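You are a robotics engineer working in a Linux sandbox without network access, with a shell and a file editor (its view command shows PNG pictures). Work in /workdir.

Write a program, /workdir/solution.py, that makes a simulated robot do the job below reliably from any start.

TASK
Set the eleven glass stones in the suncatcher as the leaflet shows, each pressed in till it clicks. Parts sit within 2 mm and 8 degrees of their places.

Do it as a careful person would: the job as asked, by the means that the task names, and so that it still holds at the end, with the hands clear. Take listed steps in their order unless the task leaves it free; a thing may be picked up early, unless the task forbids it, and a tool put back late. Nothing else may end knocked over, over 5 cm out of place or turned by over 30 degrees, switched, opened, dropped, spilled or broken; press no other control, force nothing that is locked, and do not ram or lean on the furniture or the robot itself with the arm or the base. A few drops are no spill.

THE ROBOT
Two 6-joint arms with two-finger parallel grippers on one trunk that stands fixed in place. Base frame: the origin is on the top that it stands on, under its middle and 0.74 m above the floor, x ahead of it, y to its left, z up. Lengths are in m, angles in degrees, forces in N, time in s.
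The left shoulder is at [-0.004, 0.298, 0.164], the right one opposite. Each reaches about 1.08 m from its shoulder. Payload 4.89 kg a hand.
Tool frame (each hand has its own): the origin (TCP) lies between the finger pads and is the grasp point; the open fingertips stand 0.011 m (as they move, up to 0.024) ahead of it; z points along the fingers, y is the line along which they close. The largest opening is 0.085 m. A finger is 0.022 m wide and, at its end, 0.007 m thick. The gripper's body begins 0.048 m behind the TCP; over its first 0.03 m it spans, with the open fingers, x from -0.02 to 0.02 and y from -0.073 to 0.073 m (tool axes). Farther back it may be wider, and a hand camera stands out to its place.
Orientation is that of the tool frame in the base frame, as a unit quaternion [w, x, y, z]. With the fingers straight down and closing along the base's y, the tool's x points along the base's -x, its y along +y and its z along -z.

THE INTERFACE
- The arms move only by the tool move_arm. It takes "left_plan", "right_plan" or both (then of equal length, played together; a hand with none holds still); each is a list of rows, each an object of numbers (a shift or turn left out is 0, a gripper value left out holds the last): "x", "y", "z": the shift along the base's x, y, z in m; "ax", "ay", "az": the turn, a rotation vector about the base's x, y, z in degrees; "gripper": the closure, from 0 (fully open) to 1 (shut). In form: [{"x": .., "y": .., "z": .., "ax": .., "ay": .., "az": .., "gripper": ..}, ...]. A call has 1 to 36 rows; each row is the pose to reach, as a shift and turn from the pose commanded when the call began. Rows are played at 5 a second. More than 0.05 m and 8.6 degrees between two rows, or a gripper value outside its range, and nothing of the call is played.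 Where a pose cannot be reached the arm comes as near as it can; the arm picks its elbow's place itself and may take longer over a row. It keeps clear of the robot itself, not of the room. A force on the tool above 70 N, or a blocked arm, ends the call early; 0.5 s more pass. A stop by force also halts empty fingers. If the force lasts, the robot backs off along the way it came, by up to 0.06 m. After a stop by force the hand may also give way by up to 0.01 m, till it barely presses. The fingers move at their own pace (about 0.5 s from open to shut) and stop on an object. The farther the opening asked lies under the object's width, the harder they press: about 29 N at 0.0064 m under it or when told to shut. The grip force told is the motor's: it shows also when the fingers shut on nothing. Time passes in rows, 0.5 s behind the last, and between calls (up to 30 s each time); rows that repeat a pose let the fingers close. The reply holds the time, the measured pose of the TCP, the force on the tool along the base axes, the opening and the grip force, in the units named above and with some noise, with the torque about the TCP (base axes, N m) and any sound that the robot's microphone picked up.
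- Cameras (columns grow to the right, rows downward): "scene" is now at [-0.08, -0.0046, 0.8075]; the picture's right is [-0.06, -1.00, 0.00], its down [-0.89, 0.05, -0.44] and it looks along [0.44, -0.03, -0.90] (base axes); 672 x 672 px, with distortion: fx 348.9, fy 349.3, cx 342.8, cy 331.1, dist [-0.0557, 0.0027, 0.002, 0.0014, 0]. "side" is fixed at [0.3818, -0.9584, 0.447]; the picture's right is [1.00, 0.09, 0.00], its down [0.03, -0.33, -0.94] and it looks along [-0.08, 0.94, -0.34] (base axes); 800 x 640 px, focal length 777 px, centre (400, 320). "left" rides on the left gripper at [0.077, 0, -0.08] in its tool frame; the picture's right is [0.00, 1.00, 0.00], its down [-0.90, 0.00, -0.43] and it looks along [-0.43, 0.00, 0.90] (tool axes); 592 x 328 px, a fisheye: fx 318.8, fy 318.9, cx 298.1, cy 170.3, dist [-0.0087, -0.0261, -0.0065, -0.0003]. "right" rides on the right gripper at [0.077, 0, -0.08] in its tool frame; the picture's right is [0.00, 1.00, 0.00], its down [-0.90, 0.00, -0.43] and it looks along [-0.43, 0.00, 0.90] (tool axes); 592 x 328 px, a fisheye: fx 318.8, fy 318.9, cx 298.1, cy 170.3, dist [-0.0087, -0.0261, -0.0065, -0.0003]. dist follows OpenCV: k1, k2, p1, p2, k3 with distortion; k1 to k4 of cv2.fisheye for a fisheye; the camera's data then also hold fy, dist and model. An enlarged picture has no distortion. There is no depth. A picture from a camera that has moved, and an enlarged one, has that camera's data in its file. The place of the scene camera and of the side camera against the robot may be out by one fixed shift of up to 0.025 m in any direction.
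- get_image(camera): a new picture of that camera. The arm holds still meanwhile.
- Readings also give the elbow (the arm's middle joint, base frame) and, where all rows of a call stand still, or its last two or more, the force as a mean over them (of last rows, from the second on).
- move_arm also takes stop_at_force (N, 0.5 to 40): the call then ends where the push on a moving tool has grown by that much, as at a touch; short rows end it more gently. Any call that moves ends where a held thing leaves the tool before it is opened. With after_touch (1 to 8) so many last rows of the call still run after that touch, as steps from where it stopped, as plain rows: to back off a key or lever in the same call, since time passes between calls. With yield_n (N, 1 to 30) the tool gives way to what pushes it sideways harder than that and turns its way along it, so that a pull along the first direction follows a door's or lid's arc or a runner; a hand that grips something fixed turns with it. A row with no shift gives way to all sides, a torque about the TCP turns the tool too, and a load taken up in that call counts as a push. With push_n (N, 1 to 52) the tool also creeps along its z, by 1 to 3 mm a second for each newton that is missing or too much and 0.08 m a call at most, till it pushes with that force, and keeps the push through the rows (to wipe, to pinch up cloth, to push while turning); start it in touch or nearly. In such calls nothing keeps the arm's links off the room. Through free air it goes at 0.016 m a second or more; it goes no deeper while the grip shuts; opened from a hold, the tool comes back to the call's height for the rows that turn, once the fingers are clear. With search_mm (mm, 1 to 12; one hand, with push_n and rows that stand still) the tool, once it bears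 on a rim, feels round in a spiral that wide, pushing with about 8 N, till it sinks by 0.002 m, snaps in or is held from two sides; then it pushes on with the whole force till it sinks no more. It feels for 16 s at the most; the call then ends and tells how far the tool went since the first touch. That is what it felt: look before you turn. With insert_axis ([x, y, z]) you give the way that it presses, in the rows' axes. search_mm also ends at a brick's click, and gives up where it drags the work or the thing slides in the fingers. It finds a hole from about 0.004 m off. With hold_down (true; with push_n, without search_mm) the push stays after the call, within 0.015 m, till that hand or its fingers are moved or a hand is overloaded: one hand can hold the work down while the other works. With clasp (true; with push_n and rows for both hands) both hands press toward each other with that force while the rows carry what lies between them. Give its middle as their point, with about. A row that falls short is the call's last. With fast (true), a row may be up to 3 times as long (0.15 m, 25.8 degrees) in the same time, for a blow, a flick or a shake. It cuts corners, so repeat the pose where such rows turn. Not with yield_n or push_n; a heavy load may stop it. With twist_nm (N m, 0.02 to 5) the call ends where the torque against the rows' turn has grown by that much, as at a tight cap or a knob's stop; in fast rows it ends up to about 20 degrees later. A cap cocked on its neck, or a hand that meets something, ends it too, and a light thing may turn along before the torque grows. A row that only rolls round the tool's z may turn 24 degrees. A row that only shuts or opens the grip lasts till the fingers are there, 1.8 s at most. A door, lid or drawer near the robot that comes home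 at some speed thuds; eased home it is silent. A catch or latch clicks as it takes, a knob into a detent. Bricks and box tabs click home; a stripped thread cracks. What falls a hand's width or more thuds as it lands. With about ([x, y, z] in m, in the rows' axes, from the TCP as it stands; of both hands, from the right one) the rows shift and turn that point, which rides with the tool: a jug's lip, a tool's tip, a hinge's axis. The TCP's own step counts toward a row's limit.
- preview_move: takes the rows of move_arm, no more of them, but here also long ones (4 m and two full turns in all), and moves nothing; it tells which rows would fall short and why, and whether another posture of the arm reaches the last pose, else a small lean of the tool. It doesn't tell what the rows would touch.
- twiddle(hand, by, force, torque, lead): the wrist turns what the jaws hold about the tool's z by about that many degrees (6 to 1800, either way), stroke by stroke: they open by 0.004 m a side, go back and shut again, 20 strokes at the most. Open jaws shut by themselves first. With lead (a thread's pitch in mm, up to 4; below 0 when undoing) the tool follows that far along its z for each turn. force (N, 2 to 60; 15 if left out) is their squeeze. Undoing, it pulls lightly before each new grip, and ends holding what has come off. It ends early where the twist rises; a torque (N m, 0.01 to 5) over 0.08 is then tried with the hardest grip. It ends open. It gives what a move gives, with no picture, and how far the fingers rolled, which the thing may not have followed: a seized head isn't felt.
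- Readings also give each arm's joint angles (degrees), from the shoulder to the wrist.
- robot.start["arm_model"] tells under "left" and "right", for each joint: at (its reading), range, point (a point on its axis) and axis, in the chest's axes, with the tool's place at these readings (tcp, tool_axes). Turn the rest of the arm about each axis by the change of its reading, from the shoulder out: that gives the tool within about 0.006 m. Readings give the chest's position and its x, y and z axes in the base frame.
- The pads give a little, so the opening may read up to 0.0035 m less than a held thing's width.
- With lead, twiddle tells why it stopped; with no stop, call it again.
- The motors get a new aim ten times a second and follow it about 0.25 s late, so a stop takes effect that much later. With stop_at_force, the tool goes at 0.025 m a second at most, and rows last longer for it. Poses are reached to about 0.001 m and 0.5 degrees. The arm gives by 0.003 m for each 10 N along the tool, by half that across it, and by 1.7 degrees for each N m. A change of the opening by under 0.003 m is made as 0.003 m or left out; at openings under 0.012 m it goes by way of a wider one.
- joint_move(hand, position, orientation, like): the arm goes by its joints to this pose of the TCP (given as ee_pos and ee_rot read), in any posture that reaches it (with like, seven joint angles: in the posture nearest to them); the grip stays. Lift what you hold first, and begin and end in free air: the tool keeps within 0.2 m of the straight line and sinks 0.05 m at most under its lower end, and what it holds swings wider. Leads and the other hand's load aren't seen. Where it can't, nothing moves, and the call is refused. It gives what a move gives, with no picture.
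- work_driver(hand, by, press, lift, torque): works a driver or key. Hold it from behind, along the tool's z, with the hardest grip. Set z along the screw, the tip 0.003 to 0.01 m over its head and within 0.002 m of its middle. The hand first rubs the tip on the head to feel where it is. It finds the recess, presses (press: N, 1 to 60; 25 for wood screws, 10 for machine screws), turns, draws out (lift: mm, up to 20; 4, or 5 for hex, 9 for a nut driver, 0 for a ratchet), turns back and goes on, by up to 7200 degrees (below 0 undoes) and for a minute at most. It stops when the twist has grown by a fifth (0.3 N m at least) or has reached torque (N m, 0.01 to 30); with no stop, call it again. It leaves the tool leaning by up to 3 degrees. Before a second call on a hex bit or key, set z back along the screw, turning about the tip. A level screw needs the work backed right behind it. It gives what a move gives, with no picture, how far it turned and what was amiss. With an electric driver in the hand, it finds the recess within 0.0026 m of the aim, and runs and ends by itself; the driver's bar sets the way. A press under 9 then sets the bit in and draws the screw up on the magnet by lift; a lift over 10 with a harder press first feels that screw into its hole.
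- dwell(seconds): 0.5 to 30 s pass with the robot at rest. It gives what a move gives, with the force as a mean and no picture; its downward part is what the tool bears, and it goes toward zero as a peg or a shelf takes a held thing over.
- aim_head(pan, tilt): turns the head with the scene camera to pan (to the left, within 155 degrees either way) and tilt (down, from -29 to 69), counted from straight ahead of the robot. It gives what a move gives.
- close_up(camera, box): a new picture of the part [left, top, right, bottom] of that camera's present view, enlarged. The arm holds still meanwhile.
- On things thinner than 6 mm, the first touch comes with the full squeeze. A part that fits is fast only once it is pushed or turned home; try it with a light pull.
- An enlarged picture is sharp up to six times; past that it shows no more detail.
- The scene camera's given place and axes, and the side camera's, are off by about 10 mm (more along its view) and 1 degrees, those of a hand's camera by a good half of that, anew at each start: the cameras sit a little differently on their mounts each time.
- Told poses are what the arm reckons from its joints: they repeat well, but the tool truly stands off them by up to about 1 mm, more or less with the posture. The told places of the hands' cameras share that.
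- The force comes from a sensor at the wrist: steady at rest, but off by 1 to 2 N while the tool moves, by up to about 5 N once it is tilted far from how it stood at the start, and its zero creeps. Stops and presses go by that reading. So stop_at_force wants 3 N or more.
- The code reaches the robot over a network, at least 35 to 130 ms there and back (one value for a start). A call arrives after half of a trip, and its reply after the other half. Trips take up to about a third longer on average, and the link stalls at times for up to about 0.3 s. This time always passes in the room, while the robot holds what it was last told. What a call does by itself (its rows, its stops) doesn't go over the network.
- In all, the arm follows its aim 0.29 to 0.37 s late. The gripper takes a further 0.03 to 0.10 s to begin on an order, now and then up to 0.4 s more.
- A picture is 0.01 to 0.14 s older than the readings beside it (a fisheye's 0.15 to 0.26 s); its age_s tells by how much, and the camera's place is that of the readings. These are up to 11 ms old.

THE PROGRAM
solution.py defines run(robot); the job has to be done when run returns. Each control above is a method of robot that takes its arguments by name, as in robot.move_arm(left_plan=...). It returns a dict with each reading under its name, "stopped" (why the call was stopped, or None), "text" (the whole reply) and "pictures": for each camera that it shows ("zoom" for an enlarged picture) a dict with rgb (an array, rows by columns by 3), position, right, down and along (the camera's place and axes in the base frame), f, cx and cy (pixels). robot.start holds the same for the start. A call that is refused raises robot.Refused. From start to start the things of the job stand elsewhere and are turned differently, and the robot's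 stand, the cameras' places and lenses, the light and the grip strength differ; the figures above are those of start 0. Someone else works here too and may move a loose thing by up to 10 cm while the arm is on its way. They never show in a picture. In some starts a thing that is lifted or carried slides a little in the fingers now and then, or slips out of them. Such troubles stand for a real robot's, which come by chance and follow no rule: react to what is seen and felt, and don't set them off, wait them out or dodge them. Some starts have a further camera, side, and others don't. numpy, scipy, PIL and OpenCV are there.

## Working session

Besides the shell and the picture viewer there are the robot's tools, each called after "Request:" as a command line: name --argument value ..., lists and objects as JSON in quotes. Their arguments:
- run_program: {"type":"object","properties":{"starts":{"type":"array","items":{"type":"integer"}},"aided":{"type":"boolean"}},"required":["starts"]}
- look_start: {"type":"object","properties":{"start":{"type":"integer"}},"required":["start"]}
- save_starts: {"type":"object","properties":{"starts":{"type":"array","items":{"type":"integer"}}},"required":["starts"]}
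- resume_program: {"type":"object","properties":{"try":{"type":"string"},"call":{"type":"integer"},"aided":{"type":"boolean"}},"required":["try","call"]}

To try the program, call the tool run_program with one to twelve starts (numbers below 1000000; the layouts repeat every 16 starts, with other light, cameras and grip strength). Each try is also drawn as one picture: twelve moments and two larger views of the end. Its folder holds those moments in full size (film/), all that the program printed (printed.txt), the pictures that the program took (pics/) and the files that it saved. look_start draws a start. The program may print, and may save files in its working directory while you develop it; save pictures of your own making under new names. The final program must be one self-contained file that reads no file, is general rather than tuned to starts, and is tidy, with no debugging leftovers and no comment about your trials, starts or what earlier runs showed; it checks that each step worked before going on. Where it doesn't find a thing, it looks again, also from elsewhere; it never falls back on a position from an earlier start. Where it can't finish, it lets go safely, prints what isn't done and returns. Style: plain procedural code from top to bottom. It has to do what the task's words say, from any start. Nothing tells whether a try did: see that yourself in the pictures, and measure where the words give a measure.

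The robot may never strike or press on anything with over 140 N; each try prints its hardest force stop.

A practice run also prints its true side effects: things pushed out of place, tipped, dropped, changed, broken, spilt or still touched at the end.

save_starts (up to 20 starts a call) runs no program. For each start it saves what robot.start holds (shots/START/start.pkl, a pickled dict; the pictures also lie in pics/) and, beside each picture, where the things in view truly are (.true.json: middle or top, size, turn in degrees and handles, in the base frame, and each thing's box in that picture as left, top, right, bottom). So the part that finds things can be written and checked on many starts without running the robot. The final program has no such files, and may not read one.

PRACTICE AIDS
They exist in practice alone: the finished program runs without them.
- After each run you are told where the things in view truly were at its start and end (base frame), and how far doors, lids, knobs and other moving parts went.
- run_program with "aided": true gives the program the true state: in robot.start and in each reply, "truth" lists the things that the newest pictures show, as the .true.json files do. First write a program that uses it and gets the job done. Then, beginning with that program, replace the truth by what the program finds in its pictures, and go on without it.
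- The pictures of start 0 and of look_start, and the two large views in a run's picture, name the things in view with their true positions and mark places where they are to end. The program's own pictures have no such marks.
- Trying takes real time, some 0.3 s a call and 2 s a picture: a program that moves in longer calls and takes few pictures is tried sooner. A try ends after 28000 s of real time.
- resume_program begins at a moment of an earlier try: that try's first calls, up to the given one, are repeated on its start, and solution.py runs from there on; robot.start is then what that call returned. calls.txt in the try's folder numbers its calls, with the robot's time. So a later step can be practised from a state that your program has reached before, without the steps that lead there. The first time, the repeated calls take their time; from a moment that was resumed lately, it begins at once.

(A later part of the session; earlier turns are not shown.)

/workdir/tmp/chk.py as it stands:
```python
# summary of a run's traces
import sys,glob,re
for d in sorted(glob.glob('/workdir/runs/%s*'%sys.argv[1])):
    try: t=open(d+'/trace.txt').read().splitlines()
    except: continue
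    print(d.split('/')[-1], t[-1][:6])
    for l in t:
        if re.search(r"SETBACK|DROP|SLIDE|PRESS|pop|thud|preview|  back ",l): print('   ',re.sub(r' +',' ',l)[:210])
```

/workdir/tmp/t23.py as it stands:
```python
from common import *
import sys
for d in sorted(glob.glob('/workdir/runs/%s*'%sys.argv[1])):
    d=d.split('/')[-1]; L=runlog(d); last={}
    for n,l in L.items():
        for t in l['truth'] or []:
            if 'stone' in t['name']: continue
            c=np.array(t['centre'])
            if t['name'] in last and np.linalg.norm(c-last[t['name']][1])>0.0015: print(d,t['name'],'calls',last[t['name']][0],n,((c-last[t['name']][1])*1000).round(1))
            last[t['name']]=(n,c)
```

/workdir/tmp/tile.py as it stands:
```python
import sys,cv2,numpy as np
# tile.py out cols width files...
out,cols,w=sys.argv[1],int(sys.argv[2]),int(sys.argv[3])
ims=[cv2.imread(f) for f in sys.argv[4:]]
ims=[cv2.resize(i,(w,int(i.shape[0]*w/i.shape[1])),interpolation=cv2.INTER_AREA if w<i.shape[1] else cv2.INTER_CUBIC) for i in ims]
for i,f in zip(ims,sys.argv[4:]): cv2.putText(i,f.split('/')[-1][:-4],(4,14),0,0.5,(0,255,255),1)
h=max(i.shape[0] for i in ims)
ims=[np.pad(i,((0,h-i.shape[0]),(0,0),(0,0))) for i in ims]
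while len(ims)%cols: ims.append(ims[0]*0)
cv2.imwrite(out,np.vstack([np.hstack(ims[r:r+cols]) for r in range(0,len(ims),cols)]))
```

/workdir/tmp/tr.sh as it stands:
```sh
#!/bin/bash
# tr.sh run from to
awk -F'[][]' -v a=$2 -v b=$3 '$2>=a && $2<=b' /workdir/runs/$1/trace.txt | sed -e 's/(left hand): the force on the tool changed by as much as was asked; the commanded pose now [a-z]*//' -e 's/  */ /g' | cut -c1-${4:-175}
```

Request:
run_program --starts '[32,33,34,37,38,39,43,44]' --aided true

```text
start 32: the program ran to its end; ended at 722 s after 492 calls; force stops 0; side effects: none; picture: runs/016_start32/film.png
truly, at the start (base frame, m): suncatcher frame middle [0.311, 0.131, 0.003], turned 33.0 degrees; large round stone middle [0.42, -0.109, 0.014], turned -78.0 degrees; oval stone middle [0.453, -0.303, 0.008], turned -64.0 degrees; oval stone middle [0.263, -0.313, 0.016], turned -162.0 degrees; oval stone middle [0.311, -0.144, 0.016], turned 54.0 degrees; oval stone middle [0.226, -0.086, 0.016], turned -154.0 degrees; oval stone middle [0.353, -0.28, 0.016], turned -140.0 degrees; small round stone middle [0.339, -0.206, 0.016], turned -32.0 degrees; small round stone middle [0.459, -0.209, 0.008], turned 89.0 degrees; small round stone middle [0.365, -0.141, 0.016], turned -168.0 degrees; small round stone middle [0.255, -0.255, 0.016], turned -99.0 degrees; small round stone middle [0.438, -0.177, 0.008], turned 82.0 degrees; leaflet middle [0.578, 0.035, 0.133], turned -92.0 degrees; teal t-shirt middle [0.38, -0.437, 0.032], its own corners (two of the hem, then the upper outer ends) [[0.385, -0.516, 0.001], [0.376, -0.444, 0.001], [0.478, -0.387, 0.001], [0.303, -0.492, 0.001]], the middle of its top edge [0.402, -0.353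, 0.005], 20% lying open; window handle middle [0.729, -0.243, 0.587], turned to 0.0 degrees (shut 0.0, open 90.0); white bead board middle [0.319, -0.19, 0.004], turned -90.0 degrees
truly, at the end (base frame, m): suncatcher frame middle [0.311, 0.132, 0.003], turned 32.0 degrees; large round stone middle [0.315, 0.125, 0.011], turned -91.0 degrees; oval stone middle [0.313, 0.082, 0.011], turned -94.0 degrees; oval stone middle [0.292, 0.161, 0.011], turned -58.0 degrees; oval stone middle [0.355, 0.109, 0.011], turned -21.0 degrees; oval stone middle [0.343, 0.158, 0.011], turned -130.0 degrees; oval stone middle [0.274, 0.114, 0.011], turned 14.0 degrees; small round stone middle [0.379, 0.142, 0.011], turned -41.0 degrees; small round stone middle [0.273, 0.074, 0.011], turned 96.0 degrees; small round stone middle [0.254, 0.149, 0.011], turned 52.0 degrees; small round stone middle [0.351, 0.069, 0.011], turned 133.0 degrees; small round stone middle [0.319, 0.191, 0.011], turned -84.0 degrees; leaflet middle [0.578, 0.035, 0.133], turned -92.0 degrees; white bead board middle [0.319, -0.19, 0.004], turned -90.0 degrees
truly, parts that move: window handle turns from 0 (shut) to 90 (open) degrees: 0 at the start, 0 to 0 on the way, 0 at the end
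Setback: test drop.
Setback: the fingers did not close on the small stone as they should.
Setback: test drop.
All eleven stones are set.

start 33: the program ran to its end; ended at 767 s after 536 calls; force stops 1, the hardest at 70 N; side effects: none; picture: runs/016_start33/film.png
truly, at the start (base frame, m): suncatcher frame middle [0.21, 0.13, 0.003], turned 63.0 degrees; large round stone middle [0.325, -0.177, 0.012], turned -99.0 degrees; oval stone middle [0.235, -0.088, 0.016], turned -85.0 degrees; oval stone middle [0.348, -0.27, 0.008], turned -76.0 degrees; oval stone middle [0.327, -0.11, 0.008], turned 88.0 degrees; oval stone middle [0.157, -0.138, 0.016], turned -118.0 degrees; oval stone middle [0.273, -0.204, 0.016], turned 128.0 degrees; small round stone middle [0.14, -0.229, 0.016], turned 161.0 degrees; small round stone middle [0.159, -0.305, 0.016], turned 35.0 degrees; small round stone middle [0.239, -0.267, 0.016], turned -13.0 degrees; small round stone middle [0.172, -0.088, 0.016], turned -128.0 degrees; small round stone middle [0.111, -0.126, 0.008], turned 119.0 degrees; leaflet middle [0.477, 0.07, 0.133], turned -90.0 degrees; teal t-shirt middle [0.28, -0.437, 0.032], its own corners (two of the hem, then the upper outer ends) [[0.285, -0.516, 0.001], [0.276, -0.444, 0.001], [0.378, -0.387, 0.001], [0.203, -0.492, 0.001]], the middle of its top edge [0.302, -0.353, 0.005], 20% lying open; window handle middle [0.629, -0.243, 0.587], turned to 0.0 degrees (shut 0.0, open 90.0); white bead board middle [0.219, -0.19, 0.004], turned -90.0 degrees
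truly, at the end (base frame, m): suncatcher frame middle [0.208, 0.131, 0.003], turned 63.0 degrees; large round stone middle [0.216, 0.127, 0.011], turned -104.0 degrees; oval stone middle [0.185, 0.097, 0.011], turned 45.0 degrees; oval stone middle [0.223, 0.17, 0.011], turned 77.0 degrees; oval stone middle [0.258, 0.134, 0.011], turned -172.0 degrees; oval stone middle [0.235, 0.089, 0.011], turned 116.0 degrees; oval stone middle [0.177, 0.147, 0.011], turned 153.0 degrees; small round stone middle [0.205, 0.062, 0.011], turned 172.0 degrees; small round stone middle [0.263, 0.174, 0.011], turned 157.0 degrees; small round stone middle [0.186, 0.186, 0.011], turned -140.0 degrees; small round stone middle [0.15, 0.117, 0.011], turned -82.0 degrees; small round stone middle [0.274, 0.097, 0.011], turned -125.0 degrees; leaflet middle [0.477, 0.07, 0.133], turned -90.0 degrees; white bead board middle [0.219, -0.19, 0.004], turned -90.0 degrees
truly, parts that move: window handle turns from 0 (shut) to 90 (open) degrees: 0 at the start, 0 to 0 on the way, 0 at the end
Setback: test drop.
Setback: test drop.
Setback: test drop.
Setback: test drop.
Setback: test drop.
Setback: test drop.
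All eleven stones are set.

start 34: the program ran to its end; ended at 1024 s after 705 calls; force stops 0; side effects: none; picture: runs/016_start34/film.png
truly, at the start (base frame, m): suncatcher frame middle [0.238, 0.134, 0.003], turned -111.0 degrees; large round stone middle [0.222, -0.247, 0.016], turned -85.0 degrees; oval stone middle [0.396, -0.12, 0.008], turned 81.0 degrees; oval stone middle [0.304, -0.171, 0.016], turned -35.0 degrees; oval stone middle [0.245, -0.121, 0.016], turned 48.0 degrees; oval stone middle [0.154, -0.057, 0.008], turned -11.0 degrees; oval stone middle [0.254, -0.195, 0.016], turned 81.0 degrees; small round stone middle [0.223, -0.055, 0.016], turned -122.0 degrees; small round stone middle [0.36, -0.036, 0.016], turned -141.0 degrees; small round stone middle [0.262, -0.075, 0.016], turned 109.0 degrees; small round stone middle [0.403, -0.168, 0.008], turned 161.0 degrees; small round stone middle [0.331, -0.221, 0.016], turned 178.0 degrees; leaflet middle [0.528, 0.146, 0.133], turned -91.0 degrees; teal t-shirt middle [0.33, -0.387, 0.032], its own corners (two of the hem, then the upper outer ends) [[0.334, -0.466, 0.001], [0.326, -0.394, 0.001], [0.428, -0.338, 0.001], [0.253, -0.442, 0.001]], the middle of its top edge [0.352, -0.303, 0.005], 20% lying open; window handle middle [0.679, -0.194, 0.587], turned to 0.0 degrees (shut 0.0, open 90.0); white bead board middle [0.269, -0.14, 0.004], turned -90.0 degrees
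truly, at the end (base frame, m): suncatcher frame middle [0.239, 0.134, 0.003], turned -112.0 degrees; large round stone middle [0.231, 0.137, 0.011], turned -116.0 degrees; oval stone middle [0.271, 0.121, 0.011], turned 158.0 degrees; oval stone middle [0.229, 0.094, 0.011], turned 86.0 degrees; oval stone middle [0.19, 0.127, 0.011], turned 15.0 degrees; oval stone middle [0.259, 0.17, 0.011], turned -130.0 degrees; oval stone middle [0.208, 0.174, 0.011], turned -58.0 degrees; small round stone middle [0.267, 0.081, 0.011], turned -6.0 degrees; small round stone middle [0.17, 0.162, 0.011], turned 70.0 degrees; small round stone middle [0.295, 0.154, 0.011], turned 108.0 degrees; small round stone middle [0.189, 0.087, 0.011], turned 122.0 degrees; small round stone middle [0.236, 0.203, 0.011], turned -177.0 degrees; leaflet middle [0.528, 0.146, 0.133], turned -91.0 degrees; white bead board middle [0.269, -0.14, 0.004], turned -90.0 degrees
truly, parts that move: window handle turns from 0 (shut) to 90 (open) degrees: 0 at the start, 0 to 0 on the way, 0 at the end
Setback: test drop.
Setback: what lies there does not look like the large stone.
Setback: what lies there does not look like the large stone.
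Setback: the large stone has moved.
Setback: test drop.
Setback: the fingers did not close on the oval stone as they should.
Setback: test drop.
All eleven stones are set.

start 37: the program ran to its end; ended at 813 s after 565 calls; force stops 0; side effects: none; picture: runs/016_start37/film.png
truly, at the start (base frame, m): suncatcher frame middle [0.28, 0.03, 0.003], turned -61.0 degrees; large round stone middle [0.259, -0.237, 0.016], turned -161.0 degrees; oval stone middle [0.304, -0.156, 0.016], turned -11.0 degrees; oval stone middle [0.313, -0.302, 0.016], turned -69.0 degrees; oval stone middle [0.289, -0.359, 0.016], turned -133.0 degrees; oval stone middle [0.396, -0.229, 0.008], turned 78.0 degrees; oval stone middle [0.223, -0.182, 0.016], turned -163.0 degrees; small round stone middle [0.217, -0.245, 0.016], turned 89.0 degrees; small round stone middle [0.203, -0.348, 0.016], turned 106.0 degrees; small round stone middle [0.368, -0.309, 0.008], turned 95.0 degrees; small round stone middle [0.332, -0.216, 0.016], turned 10.0 degrees; small round stone middle [0.336, -0.347, 0.016], turned -4.0 degrees; teal t-shirt middle [0.33, -0.487, 0.032], its own corners (two of the hem, then the upper outer ends) [[0.335, -0.566, 0.001], [0.326, -0.494, 0.001], [0.428, -0.437, 0.001], [0.253, -0.542, 0.001]], the middle of its top edge [0.352, -0.403, 0.005], 20% lying open; leaflet middle [0.528, 0.056, 0.133], turned -90.0 degrees; white bead board middle [0.249, -0.25, 0.004], turned -86.0 degrees; window handle middle [0.679, -0.293, 0.587], turned to 0.0 degrees (shut 0.0, open 90.0)
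truly, at the end (base frame, m): suncatcher frame middle [0.28, 0.029, 0.003], turned -61.0 degrees; large round stone middle [0.273, 0.025, 0.011], turned -157.0 degrees; oval stone middle [0.31, 0.046, 0.011], turned 29.0 degrees; oval stone middle [0.23, 0.03, 0.011], turned 174.0 degrees; oval stone middle [0.255, -0.014, 0.011], turned -115.0 degrees; oval stone middle [0.264, 0.067, 0.011], turned 101.0 degrees; oval stone middle [0.305, -0.004, 0.011], turned 137.0 degrees; small round stone middle [0.3, 0.085, 0.011], turned -10.0 degrees; small round stone middle [0.215, -0.007, 0.011], turned 105.0 degrees; small round stone middle [0.286, -0.04, 0.011], turned 109.0 degrees; small round stone middle [0.224, 0.07, 0.011], turned -109.0 degrees; small round stone middle [0.338, 0.017, 0.011], turned 122.0 degrees; leaflet middle [0.528, 0.056, 0.133], turned -90.0 degrees; white bead board middle [0.249, -0.25, 0.004], turned -86.0 degrees
truly, parts that move: window handle turns from 0 (shut) to 90 (open) degrees: 0 at the start, 0 to 0 on the way, 0 at the end
Setback: test drop.
Setback: test drop.
Setback: test drop.
Setback: test drop.
All eleven stones are set.

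start 38: the program ran to its end; ended at 519 s after 369 calls; force stops 0; side effects: none; picture: runs/016_start38/film.png
truly, at the start (base frame, m): suncatcher frame middle [0.195, 0.091, 0.003], turned -134.0 degrees; large round stone middle [0.111, -0.167, 0.012], turned 155.0 degrees; oval stone middle [0.331, -0.136, 0.008], turned -105.0 degrees; oval stone middle [0.28, -0.109, 0.016], turned -153.0 degrees; oval stone middle [0.333, -0.185, 0.008], turned 4.0 degrees; oval stone middle [0.296, -0.233, 0.016], turned -92.0 degrees; oval stone middle [0.349, -0.234, 0.008], turned 132.0 degrees; small round stone middle [0.23, -0.173, 0.016], turned -115.0 degrees; small round stone middle [0.223, -0.132, 0.016], turned -65.0 degrees; small round stone middle [0.219, -0.1, 0.016], turned -1.0 degrees; small round stone middle [0.171, -0.193, 0.016], turned 49.0 degrees; small round stone middle [0.255, -0.287, 0.016], turned -86.0 degrees; leaflet middle [0.463, 0.084, 0.133], turned -90.0 degrees; teal t-shirt middle [0.28, -0.437, 0.032], its own corners (two of the hem, then the upper outer ends) [[0.285, -0.516, 0.001], [0.276, -0.444, 0.001], [0.378, -0.387, 0.001], [0.203, -0.492, 0.001]], the middle of its top edge [0.302, -0.353, 0.005], 20% lying open
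truly, at the end (base frame, m): suncatcher frame middle [0.193, 0.091, 0.003], turned -134.0 degrees; large round stone middle [0.187, 0.097, 0.011], turned 155.0 degrees; oval stone middle [0.168, 0.059, 0.011], turned -116.0 degrees; oval stone middle [0.226, 0.117, 0.011], turned -152.0 degrees; oval stone middle [0.218, 0.067, 0.011], turned -44.0 degrees; oval stone middle [0.18, 0.14, 0.011], turned 100.0 degrees; oval stone middle [0.145, 0.103, 0.011], turned -9.0 degrees; small round stone middle [0.129, 0.067, 0.011], turned -137.0 degrees; small round stone middle [0.198, 0.032, 0.011], turned -71.0 degrees; small round stone middle [0.253, 0.088, 0.011], turned -8.0 degrees; small round stone middle [0.14, 0.143, 0.011], turned -75.0 degrees; small round stone middle [0.217, 0.156, 0.011], turned 77.0 degrees; leaflet middle [0.463, 0.084, 0.133], turned -90.0 degrees; white bead board middle [0.221, -0.188, 0.004], turned -89.0 degrees
All eleven stones are set.

start 39: the program ran to its end; ended at 665 s after 480 calls; force stops 0; side effects: none; picture: runs/016_start39/film.png
truly, at the start (base frame, m): suncatcher frame middle [0.176, 0.116, 0.003], turned -165.0 degrees; large round stone middle [0.119, -0.272, 0.014], turned -154.0 degrees; oval stone middle [0.352, -0.208, 0.008], turned 23.0 degrees; oval stone middle [0.317, -0.108, 0.016], turned 17.0 degrees; oval stone middle [0.205, -0.133, 0.016], turned -31.0 degrees; oval stone middle [0.354, -0.264, 0.008], turned -14.0 degrees; oval stone middle [0.172, -0.282, 0.016], turned 99.0 degrees; small round stone middle [0.26, -0.185, 0.016], turned 88.0 degrees; small round stone middle [0.16, -0.133, 0.016], turned -170.0 degrees; small round stone middle [0.269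, -0.238, 0.016], turned -24.0 degrees; small round stone middle [0.238, -0.091, 0.016], turned 82.0 degrees; small round stone middle [0.109, -0.105, 0.008], turned -25.0 degrees; leaflet middle [0.469, 0.067, 0.133], turned -86.0 degrees; teal t-shirt middle [0.28, -0.437, 0.032], its own corners (two of the hem, then the upper outer ends) [[0.285, -0.516, 0.001], [0.276, -0.444, 0.001], [0.378, -0.387, 0.001], [0.203, -0.492, 0.001]], the middle of its top edge [0.302, -0.353, 0.005], 20% lying open; window handle middle [0.629, -0.243, 0.587], turned to 0.0 degrees (shut 0.0, open 90.0); white bead board middle [0.219, -0.19, 0.004], turned -90.0 degrees
truly, at the end (base frame, m): suncatcher frame middle [0.179, 0.095, 0.003], turned -166.0 degrees; large round stone middle [0.177, 0.103, 0.011], turned -154.0 degrees; oval stone middle [0.141, 0.08, 0.011], turned -147.0 degrees; oval stone middle [0.193, 0.143, 0.011], turned 69.0 degrees; oval stone middle [0.22, 0.1, 0.011], turned 176.0 degrees; oval stone middle [0.188, 0.061, 0.011], turned -75.0 degrees; oval stone middle [0.144, 0.131, 0.011], turned 140.0 degrees; small round stone middle [0.233, 0.138, 0.011], turned -27.0 degrees; small round stone middle [0.111, 0.107, 0.011], turned 59.0 degrees; small round stone middle [0.228, 0.061, 0.011], turned -77.0 degrees; small round stone middle [0.161, 0.167, 0.011], turned 82.0 degrees; small round stone middle [0.153, 0.042, 0.011], turned 8.0 degrees; leaflet middle [0.469, 0.067, 0.133], turned -86.0 degrees; white bead board middle [0.219, -0.19, 0.004], turned -90.0 degrees
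truly, parts that move: window handle turns from 0 (shut) to 90 (open) degrees: 0 at the start, 0 to 0 on the way, 0 at the end
Setback: test drop.
Setback: test drop.
All eleven stones are set.

start 43: the program ran to its end; ended at 753 s after 517 calls; force stops 0; side effects: none; picture: runs/016_start43/film.png
truly, at the start (base frame, m): suncatcher frame middle [0.23, 0.112, 0.003], turned 144.0 degrees; large round stone middle [0.372, -0.173, 0.013], turned 162.0 degrees; oval stone middle [0.274, -0.168, 0.016], turned 151.0 degrees; oval stone middle [0.33, -0.11, 0.016], turned 86.0 degrees; oval stone middle [0.401, -0.308, 0.008], turned -22.0 degrees; oval stone middle [0.155, -0.158, 0.008], turned -145.0 degrees; oval stone middle [0.217, -0.189, 0.016], turned -22.0 degrees; small round stone middle [0.331, -0.338, 0.008], turned -114.0 degrees; small round stone middle [0.286, -0.28, 0.016], turned 96.0 degrees; small round stone middle [0.399, -0.235, 0.008], turned -5.0 degrees; small round stone middle [0.235, -0.265, 0.016], turned -148.0 degrees; small round stone middle [0.194, -0.26, 0.016], turned -152.0 degrees; leaflet middle [0.517, 0.024, 0.133], turned -87.0 degrees; teal t-shirt middle [0.33, -0.437, 0.032], its own corners (two of the hem, then the upper outer ends) [[0.334, -0.516, 0.001], [0.326, -0.444, 0.001], [0.428, -0.388, 0.001], [0.253, -0.492, 0.001]], the middle of its top edge [0.352, -0.353, 0.005], 20% lying open; window handle middle [0.679, -0.244, 0.587], turned to 0.0 degrees (shut 0.0, open 90.0)
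truly, at the end (base frame, m): suncatcher frame middle [0.23, 0.112, 0.003], turned 144.0 degrees; large round stone middle [0.235, 0.119, 0.011], turned 163.0 degrees; oval stone middle [0.194, 0.132, 0.011], turned -17.0 degrees; oval stone middle [0.235, 0.162, 0.011], turned 90.0 degrees; oval stone middle [0.276, 0.133, 0.011], turned -162.0 degrees; oval stone middle [0.26, 0.085, 0.011], turned -54.0 degrees; oval stone middle [0.21, 0.084, 0.011], turned -125.0 degrees; small round stone middle [0.196, 0.172, 0.011], turned -130.0 degrees; small round stone middle [0.172, 0.098, 0.011], turned -40.0 degrees; small round stone middle [0.273, 0.173, 0.011], turned -6.0 degrees; small round stone middle [0.235, 0.053, 0.011], turned -171.0 degrees; small round stone middle [0.298, 0.099, 0.011], turned 64.0 degrees; leaflet middle [0.517, 0.024, 0.133], turned -87.0 degrees; white bead board middle [0.269, -0.19, 0.004], turned -90.0 degrees
truly, parts that move: window handle turns from 0 (shut) to 90 (open) degrees: 0 at the start, 0 to 0 on the way, 0 at the end
Setback: test drop.
Setback: what lies there does not look like the large stone.
Setback: the oval stone is not where it was seen.
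Setback: test drop.
All eleven stones are set.

start 44: the program ran to its end; ended at 675 s after 481 calls; force stops 0; side effects: none; picture: runs/016_start44/film.png
truly, at the start (base frame, m): suncatcher frame middle [0.193, 0.084, 0.003], turned -179.0 degrees; large round stone middle [0.268, -0.172, 0.016], turned 147.0 degrees; oval stone middle [0.23, -0.106, 0.016], turned 78.0 degrees; oval stone middle [0.281, -0.22, 0.016], turned 7.0 degrees; oval stone middle [0.232, -0.267, 0.016], turned -87.0 degrees; oval stone middle [0.157, -0.1, 0.016], turned 13.0 degrees; oval stone middle [0.345, -0.235, 0.008], turned 69.0 degrees; small round stone middle [0.327, -0.123, 0.008], turned 34.0 degrees; small round stone middle [0.143, -0.202, 0.016], turned -77.0 degrees; small round stone middle [0.313, -0.303, 0.016], turned -87.0 degrees; small round stone middle [0.166, -0.31, 0.016], turned 13.0 degrees; small round stone middle [0.359, -0.159, 0.008], turned 87.0 degrees; leaflet middle [0.477, 0.054, 0.133], turned -92.0 degrees; teal t-shirt middle [0.28, -0.437, 0.032], its own corners (two of the hem, then the upper outer ends) [[0.285, -0.516, 0.001], [0.276, -0.444, 0.001], [0.378, -0.387, 0.001], [0.203, -0.492, 0.001]], the middle of its top edge [0.302, -0.353, 0.005], 20% lying open; white bead board middle [0.219, -0.19, 0.004], turned -90.0 degrees; window handle middle [0.629, -0.243, 0.587], turned to 0.0 degrees (shut 0.0, open 90.0)
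truly, at the end (base frame, m): suncatcher frame middle [0.192, 0.084, 0.003], turned 180.0 degrees; large round stone middle [0.193, 0.092, 0.011], turned 143.0 degrees; oval stone middle [0.152, 0.079, 0.011], turned -163.0 degrees; oval stone middle [0.218, 0.127, 0.011], turned 54.0 degrees; oval stone middle [0.192, 0.049, 0.011], turned -91.0 degrees; oval stone middle [0.233, 0.079, 0.011], turned -18.0 degrees; oval stone middle [0.167, 0.127, 0.011], turned 126.0 degrees; small round stone middle [0.231, 0.039, 0.011], turned 17.0 degrees; small round stone middle [0.13, 0.113, 0.011], turned 174.0 degrees; small round stone middle [0.193, 0.158, 0.011], turned -92.0 degrees; small round stone middle [0.153, 0.039, 0.011], turned 5.0 degrees; small round stone middle [0.255, 0.112, 0.011], turned 35.0 degrees; leaflet middle [0.477, 0.054, 0.133], turned -92.0 degrees; white bead board middle [0.219, -0.19, 0.004], turned -90.0 degrees
truly, parts that move: window handle turns from 0 (shut) to 90 (open) degrees: 0 at the start, 0 to 0 on the way, 0 at the end
Setback: test drop.
Setback: test drop.
Setback: test drop.
All eleven stones are set.
```

```bash
cd /workdir && python3 tmp/chk.py 016 | cut -c1-170; grep -n "stopped" runs/016_start33/trace.txt | grep -v "changed by as much" | cut -c1-300; cd tmp; python3 t23.py 016
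```

```text
016_start32 [491] 
    [75] DROP 0 [ 0. -0. 36.57]
    [77] SETBACK test drop [('next_step', 1456), ('fill', 1382), ('set_held_stone', 1611)]
    [100] PRESS FROM ABOVE
    [132] preview: left hand would fall short: row 14 (row 14: the arm would meet the other arm; short by 0.022 m and 0.0 degrees; no clear posture reaches the last pose
    [133] preview: left hand would fall short: row 14 (row 14: the arm would meet the other arm; short by 0.021 m and 1.0 degrees; no clear posture reaches the last pose
    [137] preview: left hand would fall short: row 1, 2, 3, 4, 5, 6, 7, 8, 9, 10, 11, 12 (row 1: the arm would meet the other arm; short by 0.002 m and 4.0 degrees; anot
    [138] preview: left hand would fall short: row 1, 2, 3, 4, 5, 6, 7, 8, 9, 10 (row 1: the arm would meet the other arm; short by 0.003 m and 4.0 degrees; another post
    [139] preview: left hand would fall short: row 1, 2, 3, 4, 5, 6, 7, 8, 9, 10, 11, 12, 13, 14, 15, 16, 17, 18 (row 1: the arm would meet the other arm; short by 0.001
    [140] preview: left hand would fall short: row 1, 2, 3, 4, 5, 6, 7, 8, 9, 10, 11, 12, 13, 14, 15, 16, 17, 18, 19 (row 1: the arm would meet the other arm; short by 0
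    [257] SETBACK the fingers did not close on the small stone as they should [('next_step', 1456), ('fill', 1376), ('pick_up', 1213), ('grasp', 1191)]
    [293] DROP 6 [-12.6 15.18 30.5 ]
    [295] SETBACK test drop [('next_step', 1456), ('fill', 1382), ('set_held_stone', 1611)]
016_start33 [535] 
    [150] DROP 2 [ 0. -0. 39.69]
    [152] SETBACK test drop [('next_step', 1456), ('fill', 1382), ('set_held_stone', 1611)]
    [174] PRESS FROM ABOVE
    [224] DROP 4 [-0. 0. 31.26]
    [226] SETBACK test drop [('next_step', 1456), ('fill', 1382), ('set_held_stone', 1611)]
    [249] PRESS FROM ABOVE
    [299] DROP 6 [12.21 12.79 33.09]
    [301] SETBACK test drop [('next_step', 1456), ('fill', 1382), ('set_held_stone', 1611)]
    [364] DROP 7 [ 0. -0. 41.54]
    [366] SETBACK test drop [('next_step', 1456), ('fill', 1382), ('set_held_stone', 1611)]
    [388] PRESS FROM ABOVE
    [412] DROP 8 [ 35.62 -33.01 33.78]
    [414] SETBACK test drop [('next_step', 1456), ('fill', 1382), ('set_held_stone', 1611)]
    [476] DROP 9 [ 0. 0. 32.51]
    [478] SETBACK test drop [('next_step', 1456), ('fill', 1382), ('set_held_stone', 1611)]
    [501] PRESS FROM ABOVE
016_start34 [704] 
    [52] DROP 0 [28.08 -9.39 37.21]
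    [54] SETBACK test drop [('next_step', 1456), ('fill', 1382), ('set_held_stone', 1611)]
    [77] SETBACK what lies there does not look like the large stone [('next_step', 1456), ('fill', 1369), ('examine', 1057)]
    [100] SETBACK what lies there does not look like the large stone [('next_step', 1456), ('fill', 1369), ('examine', 1057)]
    [127] SETBACK the large stone has moved [('next_step', 1456), ('fill', 1376), ('pick_up', 1213), ('grasp', 1177)]
    [241] DROP 3 [-28.39 -22.77 31.73]
    [243] SETBACK test drop [('next_step', 1456), ('fill', 1382), ('set_held_stone', 1611)]
    [374] SETBACK the fingers did not close on the oval stone as they should [('next_step', 1456), ('fill', 1376), ('pick_up', 1213), ('grasp', 1191)]
    [456] DROP 5 [-15.33 11.01 32.44]
    [458] SETBACK test drop [('next_step', 1456), ('fill', 1382), ('set_held_stone', 1611)]
016_start37 [564] 
    [104] DROP 2 [-0. -0. 39.58]
    [106] SETBACK test drop [('next_step', 1456), ('fill', 1382), ('set_held_stone', 1611)]
    [190] DROP 3 [-9.09 22.01 39.05]
    [192] SETBACK test drop [('next_step', 1456), ('fill', 1382), ('set_held_stone', 1611)]
    [329] DROP 6 [ 5.7 27.96 41.14]
    [331] SETBACK test drop [('next_step', 1456), ('fill', 1382), ('set_held_stone', 1611)]
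    [467] DROP 9 [ 31.71 -10.59 37.9 ]
    [469] SETBACK test drop [('next_step', 1456), ('fill', 1382), ('set_held_stone', 1611)]
016_start38 [368] 
016_start39 [479] 
    [32] SLIDE [ 3.47 -19.7 0. ]
    [218] DROP 5 [ 56.24 -26.11 41.54]
    [220] SETBACK test drop [('next_step', 1456), ('fill', 1382), ('set_held_stone', 1611)]
    [359] DROP 9 [10.94 -3.21 33.05]
    [361] SETBACK test drop [('next_step', 1456), ('fill', 1382), ('set_held_stone', 1611)]
016_start43 [516] 
    [75] DROP 0 [-0. 0. 30.49]
    [77] SETBACK test drop [('next_step', 1456), ('fill', 1382), ('set_held_stone', 1611)]
    [100] SETBACK what lies there does not look like the large stone [('next_step', 1456), ('fill', 1369), ('examine', 1057)]
    [123] PRESS FROM ABOVE
    [131] SETBACK the oval stone is not where it was seen [('next_step', 1456), ('fill', 1369), ('examine', 1051), ('look_at', 1024)]
    [446] DROP 10 [ 6.15 -13.4 40.03]
    [448] SETBACK test drop [('next_step', 1456), ('fill', 1382), ('set_held_stone', 1611)]
016_start44 [480] 
    [130] DROP 3 [-32.76 -8.01 40.39]
    [132] SETBACK test drop [('next_step', 1456), ('fill', 1382), ('set_held_stone', 1611)]
    [193] DROP 4 [-13.16 -2.57 38.55]
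    [195] SETBACK test drop [('next_step', 1456), ('fill', 1382), ('set_held_stone', 1611)]
    [279] DROP 5 [ 2.03 13.98 40.51]
    [281] SETBACK test drop [('next_step', 1456), ('fill', 1382), ('set_held_stone', 1611)]
55:[177]    stopped: stopped in row 12 (left hand): the force on the tool passed its limit at 70 N (the readings are from after the ['heard: snap'] F [-0.9, 0.3, 2.4] w 0.0 pos [224.4 168.6  43. ]
016_start38 white bead board calls 170 176 [2. 2. 0.]
016_start39 suncatcher frame calls 32 44 [  3. -20.   0.]
016_start43 teal t-shirt calls 293 306 [ 0. -2. -1.]
```

```bash
cd /workdir && tmp/tr.sh 016_start33 172 179 200 | grep -v "frame moved\|settle"; echo; tmp/tr.sh 016_start38 158 182 200 | grep -v "frame moved"; echo; tmp/tr.sh 016_start32 126 150 330 | grep -v "frame moved\|settle"; echo;  tmp/tr.sh 016_start32 248 258 200 | grep -v "frame moved"; echo; tmp/tr.sh 016_start34 70 200 200 | grep -v "frame moved\|settle\|survey frame"| head -40; echo; tmp/tr.sh 016_start34 262 420 200 | grep -v "frame moved\|settle\|survey frame"
```

```text
[174] LOOK oval [223.82 168.97 12.14] tilt 0.0 yaw 78.5 ev 0.81 low 4.1 n 128 misfit 0.14 | true err [-0.18 -0.03 0.14] tilt 0 yaw 78.0
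[174] PRESS FROM ABOVE
[177] stopped: stopped in row 12 (left hand): the force on the tool passed its limit at 70 N (the readings are from after the ['heard: snap'] F [-0.9, 0.3, 2.4] w 0.0 pos [224.4 168.6 43. ]
[178] FILL 3 t 254.6

[159] FILL 4 t 230.1
[166] LOOK oval [ 330.99 -135.54 8.52] tilt 0.0 yaw 74.8 ev 0.76 low 0.5 n 128 misfit 0.09 | true err [-0.01 0.46 0.52] tilt 0 yaw -105.0
[168] plan [ 3. 0. 21.82] pitch 0.0 rx 0.0 tips 7.0 w 56.4 open 45 yaw,tilt [-195. 0. 0. -0.]
[172] settle err [-0.24 0.48 -0.8 ] [0.02 0.11 0.12]
[174] grasp [ 3.28 0. 21.81] pitch 0.0 rx 0.0 tips 7.0 w 36.0
[176] held [ 3.69 -0.11 21.99] pitch -0.0 rx 0.0 tips 7.2 w 36.0 True [(64, 0.17), (64, 0.11), (64, 0.11)] | true err [0.4 0.37 1.85] tilt 0 yaw -105.0 inhand [ 3.4 0.3 23.8]
[179] stopped: stopped in row 13 [] F [-0.2, -0.6, 0.4] w 0.036 pos [ 167.9 -142. 39.2]
[180] release at [ 171.4 -143.54 18.2 ] tilt 0.1 yaw 59.9
[182] put down [ 171.4 -143.54 16. ] [-210. 0. 0. -0.]

[128] stopped: stopped in row 11 ['heard: snap'] F [-0.3, -0.5, 0.7] w 0.022 pos [343.9 157.5 31.3]
[128] release at [343.54 157.32 10.72] tilt 0.5 yaw 51.1
[130] FILL 2 t 189.4
[132] preview: left hand would fall short: row 14 (row 14: the arm would meet the other arm; short by 0.022 m and 0.0 degrees; no clear posture reaches the last pose
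[133] preview: left hand would fall short: row 14 (row 14: the arm would meet the other arm; short by 0.021 m and 1.0 degrees; no clear posture reaches the last pose
[137] preview: left hand would fall short: row 1, 2, 3, 4, 5, 6, 7, 8, 9, 10, 11, 12 (row 1: the arm would meet the other arm; short by 0.002 m and 4.0 degrees; anot
[138] preview: left hand would fall short: row 1, 2, 3, 4, 5, 6, 7, 8, 9, 10 (row 1: the arm would meet the other arm; short by 0.003 m and 4.0 degrees; another post
[139] preview: left hand would fall short: row 1, 2, 3, 4, 5, 6, 7, 8, 9, 10, 11, 12, 13, 14, 15, 16, 17, 18 (row 1: the arm would meet the other arm; short by 0.001
[140] preview: left hand would fall short: row 1, 2, 3, 4, 5, 6, 7, 8, 9, 10, 11, 12, 13, 14, 15, 16, 17, 18, 19 (row 1: the arm would meet the other arm; short by 0
[143] LOOK oval [ 262.8 -313.38 15.34] tilt 0.0 yaw 18.3 ev 0.82 low 7.3 n 128 misfit 0.12 | true err [-0.2 -0.38 -0.66] tilt 0 yaw -162.0
[145] plan [ 0. 0. 20.99] pitch 0.0 rx 0.0 tips 5.0 w 56.8 open 31 yaw,tilt [18. -0. 0. 0.]

[249] plan [ 0. 0. 21.3] pitch 0.0 rx 0.0 tips 5.0 w 36.8 open 26 yaw,tilt [-113. -0. 0. 0.]
[253] settle err [ 0.4 -0. 0.33] [-0.03 -0.16 0.03]
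[257] SETBACK the fingers did not close on the small stone as they should [('next_step', 1456), ('fill', 1376), ('pick_up', 1213), ('grasp', 1191)]

[70] check frame [230.79 137.52 0.1 50.77] []
[70] FILL 0 t 101.8
[77] LOOK large [255. 105.12 12.62] tilt 15.2 yaw 4.9 ev 0.79 low 1.3 n 128 misfit 0.49 | true err [ 0. 0.12 -0.38] tilt 16 yaw -107.0
[77] SETBACK what lies there does not look like the large stone [('next_step', 1456), ('fill', 1369), ('examine', 1057)]
[93] check frame [230.7 137.34 0.05 50.8 ] []
[93] FILL 0 t 136.7
[100] LOOK large [255.23 104.9 12.47] tilt 14.1 yaw 7.6 ev 0.61 low 1.3 n 128 misfit 0.46 | true err [ 0.23 -0.1 -0.53] tilt 16 yaw -107.0
[100] SETBACK what lies there does not look like the large stone [('next_step', 1456), ('fill', 1369), ('examine', 1057)]
[116] check frame [230.71 137.28 0.07 50.77] []
[116] FILL 0 t 168.0
[123] LOOK large [255.14 104.86 12.27] tilt 15.3 yaw -4.3 ev 0.62 low 0.9 n 105 misfit 0.33 | true err [ 0.14 -0.14 -0.73] tilt 16 yaw -107.0
[125] plan [ 0. 0. 21.5] pitch 0.0 rx 0.0 tips 6.0 w 50.4 open 39 yaw,tilt [ -1. 6. -14. 0.]
[127] SETBACK the large stone has moved [('next_step', 1456), ('fill', 1376), ('pick_up', 1213), ('grasp', 1177)]
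[143] check frame [230.51 137.4 0.2 50.78] []
[143] FILL 0 t 207.8
[150] LOOK large [254.92 104.79 12.14] tilt 16.4 yaw -4.4 ev 0.83 low 0.6 n 128 misfit 0.25 | true err [-0.08 -0.21 -0.86] tilt 16 yaw -107.0
[152] plan [-3. 0. 21.5] pitch 0.0 rx 0.0 tips 6.0 w 50.4 open 39 yaw,tilt [-149. 8. -14. 0.]
[158] grasp [-2.62 0. 21.15] pitch 0.0 rx 0.0 tips 5.6 w 30.1
[160] held [-2.29 0.09 21.24] pitch 0.0 rx -0.0 tips 5.7 w 30.1 True [(64, 0.22), (64, 0.19), (64, 0.2)] | true err [ 0.5 -0.19 -0.67] tilt 15 yaw -108.0 inhand [-2.4 -0.3 20.5]
[163] held [-2.24 0.08 21.25] pitch 0.0 rx -0.0 tips 5.7 w 30.1 True [(64, 0.29), (64, 0.29), (64, 0.29)] | true err [-0.14 0.39 -1. ] tilt 1 yaw -116.0 inhand [-2.3 0.5 20.3]
[167] stopped: stopped in row 11 ['heard: snap'] F [0.3, 0.5, 0.6] w 0.0295 pos [233.2 138.4 31.4]
[167] release at [231.2 137.38 10.15] tilt 0.0 yaw -9.3
[169] FILL 1 t 242.1
[176] LOOK oval [154.41 -56.62 7.48] tilt 0.0 yaw 168.3 ev 0.71 low -0.5 n 128 misfit 0.12 | true err [ 0.41 0.38 -0.52] tilt 0 yaw -11.0
[178] plan [ 0. 0. 20.99] pitch 0.0 rx 0.0 tips 5.0 w 56.3 open 31 yaw,tilt [-192. 0. 0. -0.]
[184] grasp [ 0.57 -0. 21.13] pitch 0.0 rx 0.0 tips 5.1 w 22.0
[186] held [ 0.59 0.08 21.07] pitch 0.0 rx -0.0 tips 5.1 w 22.0 True [(64, 0.09), (64, 0.07), (64, 0.07)] | true err [ 0.52 0.45 -0.26] tilt 1 yaw -11.0 inhand [ 0.2 0.6 20.8]
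[189] held [ 1.04 0.07 20.3 ] pitch 0.1 rx 0.0 tips 4.3 w 22.0 True [(64, 0.17), (64, 0.12), (64, 0.1)] | true err [-0.14 -0.27 -0.03] tilt 0 yaw -129.0 inhand [ 0.7 0.1 20.3]
[193] stopped: stopped in row 10 ['heard: snap'] F [-0.2, 0.3, 1.6] w 0.022 pos [259.4 170.5 31.9]
[193] release at [258.67 169.66 11.61] tilt 0.2 yaw 50.4
[195] FILL 2 t 283.2

[266] LOOK oval [ 245.28 -120.86 15.38] tilt 0.0 yaw 47.2 ev 0.82 low 7.4 n 128 misfit 0.08 | true err [ 0.28 0.14 -0.62] tilt 0 yaw 48.0
[268] plan [ 0. 0. 20.99] pitch 0.0 rx 0.0 tips 5.0 w 56.3 open 31 yaw,tilt [-133. 0. -0. 0.]
[274] grasp [ 0.33 -0. 21.51] pitch 0.0 rx 0.0 tips 5.5 w 22.0
[276] held [ 0.31 0.09 21.47] pitch 0.0 rx -0.0 tips 5.5 w 22.0 True [(64, 0.08), (64, 0.07), (64, 0.07)] | true err [ 0.12 0.36 -0.04] tilt 0 yaw 48.0 inhand [-0. 0.2 21.4]
[279] held [ 0.37 0.09 21.45] pitch 0.0 rx -0.0 tips 5.5 w 22.0 True [(64, 0.12), (64, 0.11), (64, 0.11)] | true err [ 0.02 0.31 -0.81] tilt 1 yaw 15.0 inhand [ 0.3 0.4 20.6]
[283] stopped: stopped in row 10 ['heard: snap'] F [-0.3, 0.2, 1.1] w 0.022 pos [190.1 126.6 32.3]
[283] release at [190.53 126.57 10.85] tilt 0.2 yaw 14.3
[285] FILL 4 t 413.9
[292] LOOK oval [145.84 67.99 6.47] tilt 180.0 yaw -52.0 ev 0.88 low -0.9 n 128 misfit 0.14 | true err [-0.16 -0.01 -1.53] tilt 180 yaw 128.0
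[294] plan [-6. 0. 23.32] pitch -130.0 rx 0.0 tips -5.3 w 56.3 open 45 yaw,tilt [ 38. -31. 39. 0.]
[300] grasp [-5.74 0. 23.09] pitch -130.0 rx 0.0 tips -5.0 w 36.0
[302] held [-5.06 0.04 23.27] pitch -130.0 rx 0.0 tips -4.6 w 36.0 True [(64, 0.13), (64, 0.11), (64, 0.09)] | true err [-0.72 -0.23 -0.76] tilt 180 yaw 128.0 inhand [-4.9 -0.2 22.2]
[305] stopped: stopped in row 14 [] F [-0.2, -1.0, -0.4] w 0.036 pos [ 219.8 -153.7 32.8]
[306] release at [ 235.98 -144.08 19.06] tilt 89.9 yaw -59.8
[308] put down [ 235.98 -144.08 16. ] [ 30. 20. -35. 0.]
[315] LOOK oval [ 234.61 -143.5 18.35] tilt 89.3 yaw -59.5 ev 0.94 low 7.3 n 128 misfit 0.10 | true err [ 0.61 0.5 -0.65] tilt 90 yaw 120.0
[317] plan [ 3. 0. 20.32] pitch 70.0 rx 0.0 tips -6.0 w 56.3 open 45 yaw,tilt [-151. -15. 13. 0.]
[323] grasp [ 2.74 0. 19.78] pitch 70.0 rx 0.0 tips -6.0 w 36.0
[325] held [ 2.77 0.05 19.72] pitch 70.0 rx -0.0 tips -6.0 w 36.0 True [(64, 0.14), (64, 0.1), (64, 0.1)] | true err [ 0.37 -0.08 -0.51] tilt 90 yaw 120.0 inhand [ 2.3 -0.1 19.3]
[328] stopped: stopped in row 14 [] F [-0.3, -0.8, -0.7] w 0.036 pos [ 221.1 -151.9 31.1]
[329] release at [ 235.72 -143.7 21.01] tilt 20.1 yaw -60.0
[331] put down [ 235.72 -143.7 16. ] [-150. 25. -43. 0.]
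[338] LOOK oval [ 234.18 -144.3 15.46] tilt 0.0 yaw 121.5 ev 0.75 low 7.5 n 128 misfit 0.08 | true err [ 0.18 0.7 -0.54] tilt 0 yaw 121.0
[340] plan [ 0. 0. 20.99] pitch 0.0 rx 0.0 tips 5.0 w 56.3 open 31 yaw,tilt [-58. 0. 0. -0.]
[346] grasp [ 0.85 0. 21.05] pitch 0.0 rx 0.0 tips 5.1 w 22.0
[348] held [ 1.02 0.14 21.12] pitch -0.0 rx -0.0 tips 5.1 w 22.0 True [(64, 0.09), (64, 0.08), (64, 0.08)] | true err [-0.15 0.3 0.82] tilt 0 yaw 121.0 inhand [ 0.7 0.1 21.9]
[351] held [ 1.12 0.2 21.17] pitch -0.0 rx -0.0 tips 5.2 w 22.0 True [(64, 0.16), (64, 0.12), (64, 0.11)] | true err [0.48 0.66 0.04] tilt 0 yaw 86.0 inhand [ 0.4 -0.2 21.2]
[355] stopped: stopped in row 8 ['heard: snap'] F [0.3, 0.9, -2.2] w 0.022 pos [229.1 92.9 32.6]
[355] release at [229.34 93.92 11.43] tilt 0.2 yaw 86.3
[357] FILL 5 t 519.2
[364] LOOK oval [ 395.96 -119.51 6.63] tilt 180.0 yaw -99.6 ev 0.91 low -0.8 n 128 misfit 0.17 | true err [-0.04 0.49 -1.37] tilt 180 yaw 81.0
[366] plan [ 3. 0. 23.32] pitch 145.0 rx 0.0 tips -0.4 w 56.3 open 45 yaw,tilt [-10. -6. -35. 0.]
[374] SETBACK the fingers did not close on the oval stone as they should [('next_step', 1456), ('fill', 1376), ('pick_up', 1213), ('grasp', 1191)]
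[390] check frame [231.99 136.47 0.14 50.32] [0, 1, 2, 3, 4]
[390] FILL 5 t 565.1
[397] LOOK oval [ 456.57 -128.47 6.43] tilt 180.0 yaw 83.8 ev 0.93 low -1.0 n 128 misfit 0.17 | true err [ 0.57 -0.47 -1.57] tilt 180 yaw 84.0
[399] plan [ 6. 0. 23.32] pitch 135.0 rx 0.0 tips -4.4 w 56.0 open 45 yaw,tilt [ -6. -5. -45. 0.]
[405] grasp [ 5.89 -0. 23.95] pitch 135.0 rx 0.0 tips -4.7 w 36.0
[407] held [ 5.92 0.08 23.93] pitch 135.0 rx 0.0 tips -4.7 w 36.0 True [(64, 0.19), (64, 0.17), (64, 0.18)] | true err [ 0.67 -0.1 -0.36] tilt 179 yaw 84.0 inhand [ 6.2 0.1 23.2]
[410] stopped: stopped in row 14 [] F [-1.8, 0.1, 1.2] w 0.036 pos [ 257.4 -144.5 31.8]
[411] release at [ 236.23 -144.02 19.97] tilt 89.7 yaw 89.7
[413] put down [ 236.23 -144.02 16. ] [-0. 0. 45. -0.]
[420] LOOK oval [ 237.03 -145.5 18.03] tilt 88.8 yaw -91.6 ev 0.69 low 7.0 n 128 misfit 0.08 | true err [ 0.03 0.5 -0.97] tilt 90 yaw 89.0
```

```bash
cd /workdir && cat > solution.py <<'EOF'
def run(robot):
    for pan in (-100, -150):
        robot.aim_head(pan=pan, tilt=35)
        robot.get_image(camera='scene')
EOF
```

```text
(no output)
```

Request:
resume_program --try "014_start31" --call 4 --aided true

```text
start 31: the program ran to its end; ended at 17 s after 4 calls; force stops 0; side effects: none; picture: runs/017_start31/film.png
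truly, at the start (base frame, m): suncatcher frame middle [0.376, 0.164, 0.003], turned -154.0 degrees; large round stone middle [0.357, -0.099, 0.016], turned -173.0 degrees; oval stone middle [0.256, -0.14, 0.008], turned -169.0 degrees; oval stone middle [0.256, -0.059, 0.008], turned -106.0 degrees; oval stone middle [0.342, -0.169, 0.016], turned -24.0 degrees; oval stone middle [0.432, -0.1, 0.016], turned -107.0 degrees; oval stone middle [0.285, -0.236, 0.016], turned 70.0 degrees; small round stone middle [0.477, -0.156, 0.008], turned -77.0 degrees; small round stone middle [0.414, -0.16, 0.016], turned -84.0 degrees; small round stone middle [0.38, -0.248, 0.016], turned 34.0 degrees; small round stone middle [0.478, -0.256, 0.008], turned 55.0 degrees; small round stone middle [0.325, -0.057, 0.016], turned 55.0 degrees; leaflet middle [0.626, 0.128, 0.133], turned -89.0 degrees; teal t-shirt middle [0.43, -0.387, 0.032], its own corners (two of the hem, then the upper outer ends) [[0.435, -0.466, 0.001], [0.426, -0.394, 0.001], [0.528, -0.337, 0.001], [0.353, -0.442, 0.001]], the middle of its top edge [0.452, -0.303, 0.005], 20% lying open; window handle middle [0.779, -0.193, 0.587], turned to 0.0 degrees (shut 0.0, open 90.0)
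truly, at the end (base frame, m): suncatcher frame middle [0.376, 0.164, 0.003], turned -154.0 degrees; large round stone middle [0.357, -0.099, 0.016], turned -173.0 degrees; oval stone middle [0.256, -0.14, 0.008], turned -169.0 degrees; oval stone middle [0.256, -0.059, 0.008], turned -106.0 degrees; oval stone middle [0.342, -0.169, 0.016], turned -24.0 degrees; oval stone middle [0.432, -0.1, 0.016], turned -107.0 degrees; oval stone middle [0.285, -0.236, 0.016], turned 70.0 degrees; small round stone middle [0.477, -0.156, 0.008], turned -77.0 degrees; small round stone middle [0.414, -0.16, 0.016], turned -84.0 degrees; small round stone middle [0.38, -0.248, 0.016], turned 34.0 degrees; small round stone middle [0.478, -0.256, 0.008], turned 55.0 degrees; small round stone middle [0.325, -0.057, 0.016], turned 55.0 degrees; leaflet middle [0.626, 0.128, 0.133], turned -89.0 degrees
truly, parts that move: window handle turns from 0 (shut) to 90 (open) degrees: 0 at the start, 0 to 0 on the way, 0 at the end
```

```bash
cd /workdir/tmp; python3 tile.py t.png 2 560 $(ls ../runs/017_start31/pics/*scene.png | tail -2)
```

```text
(no output)
```

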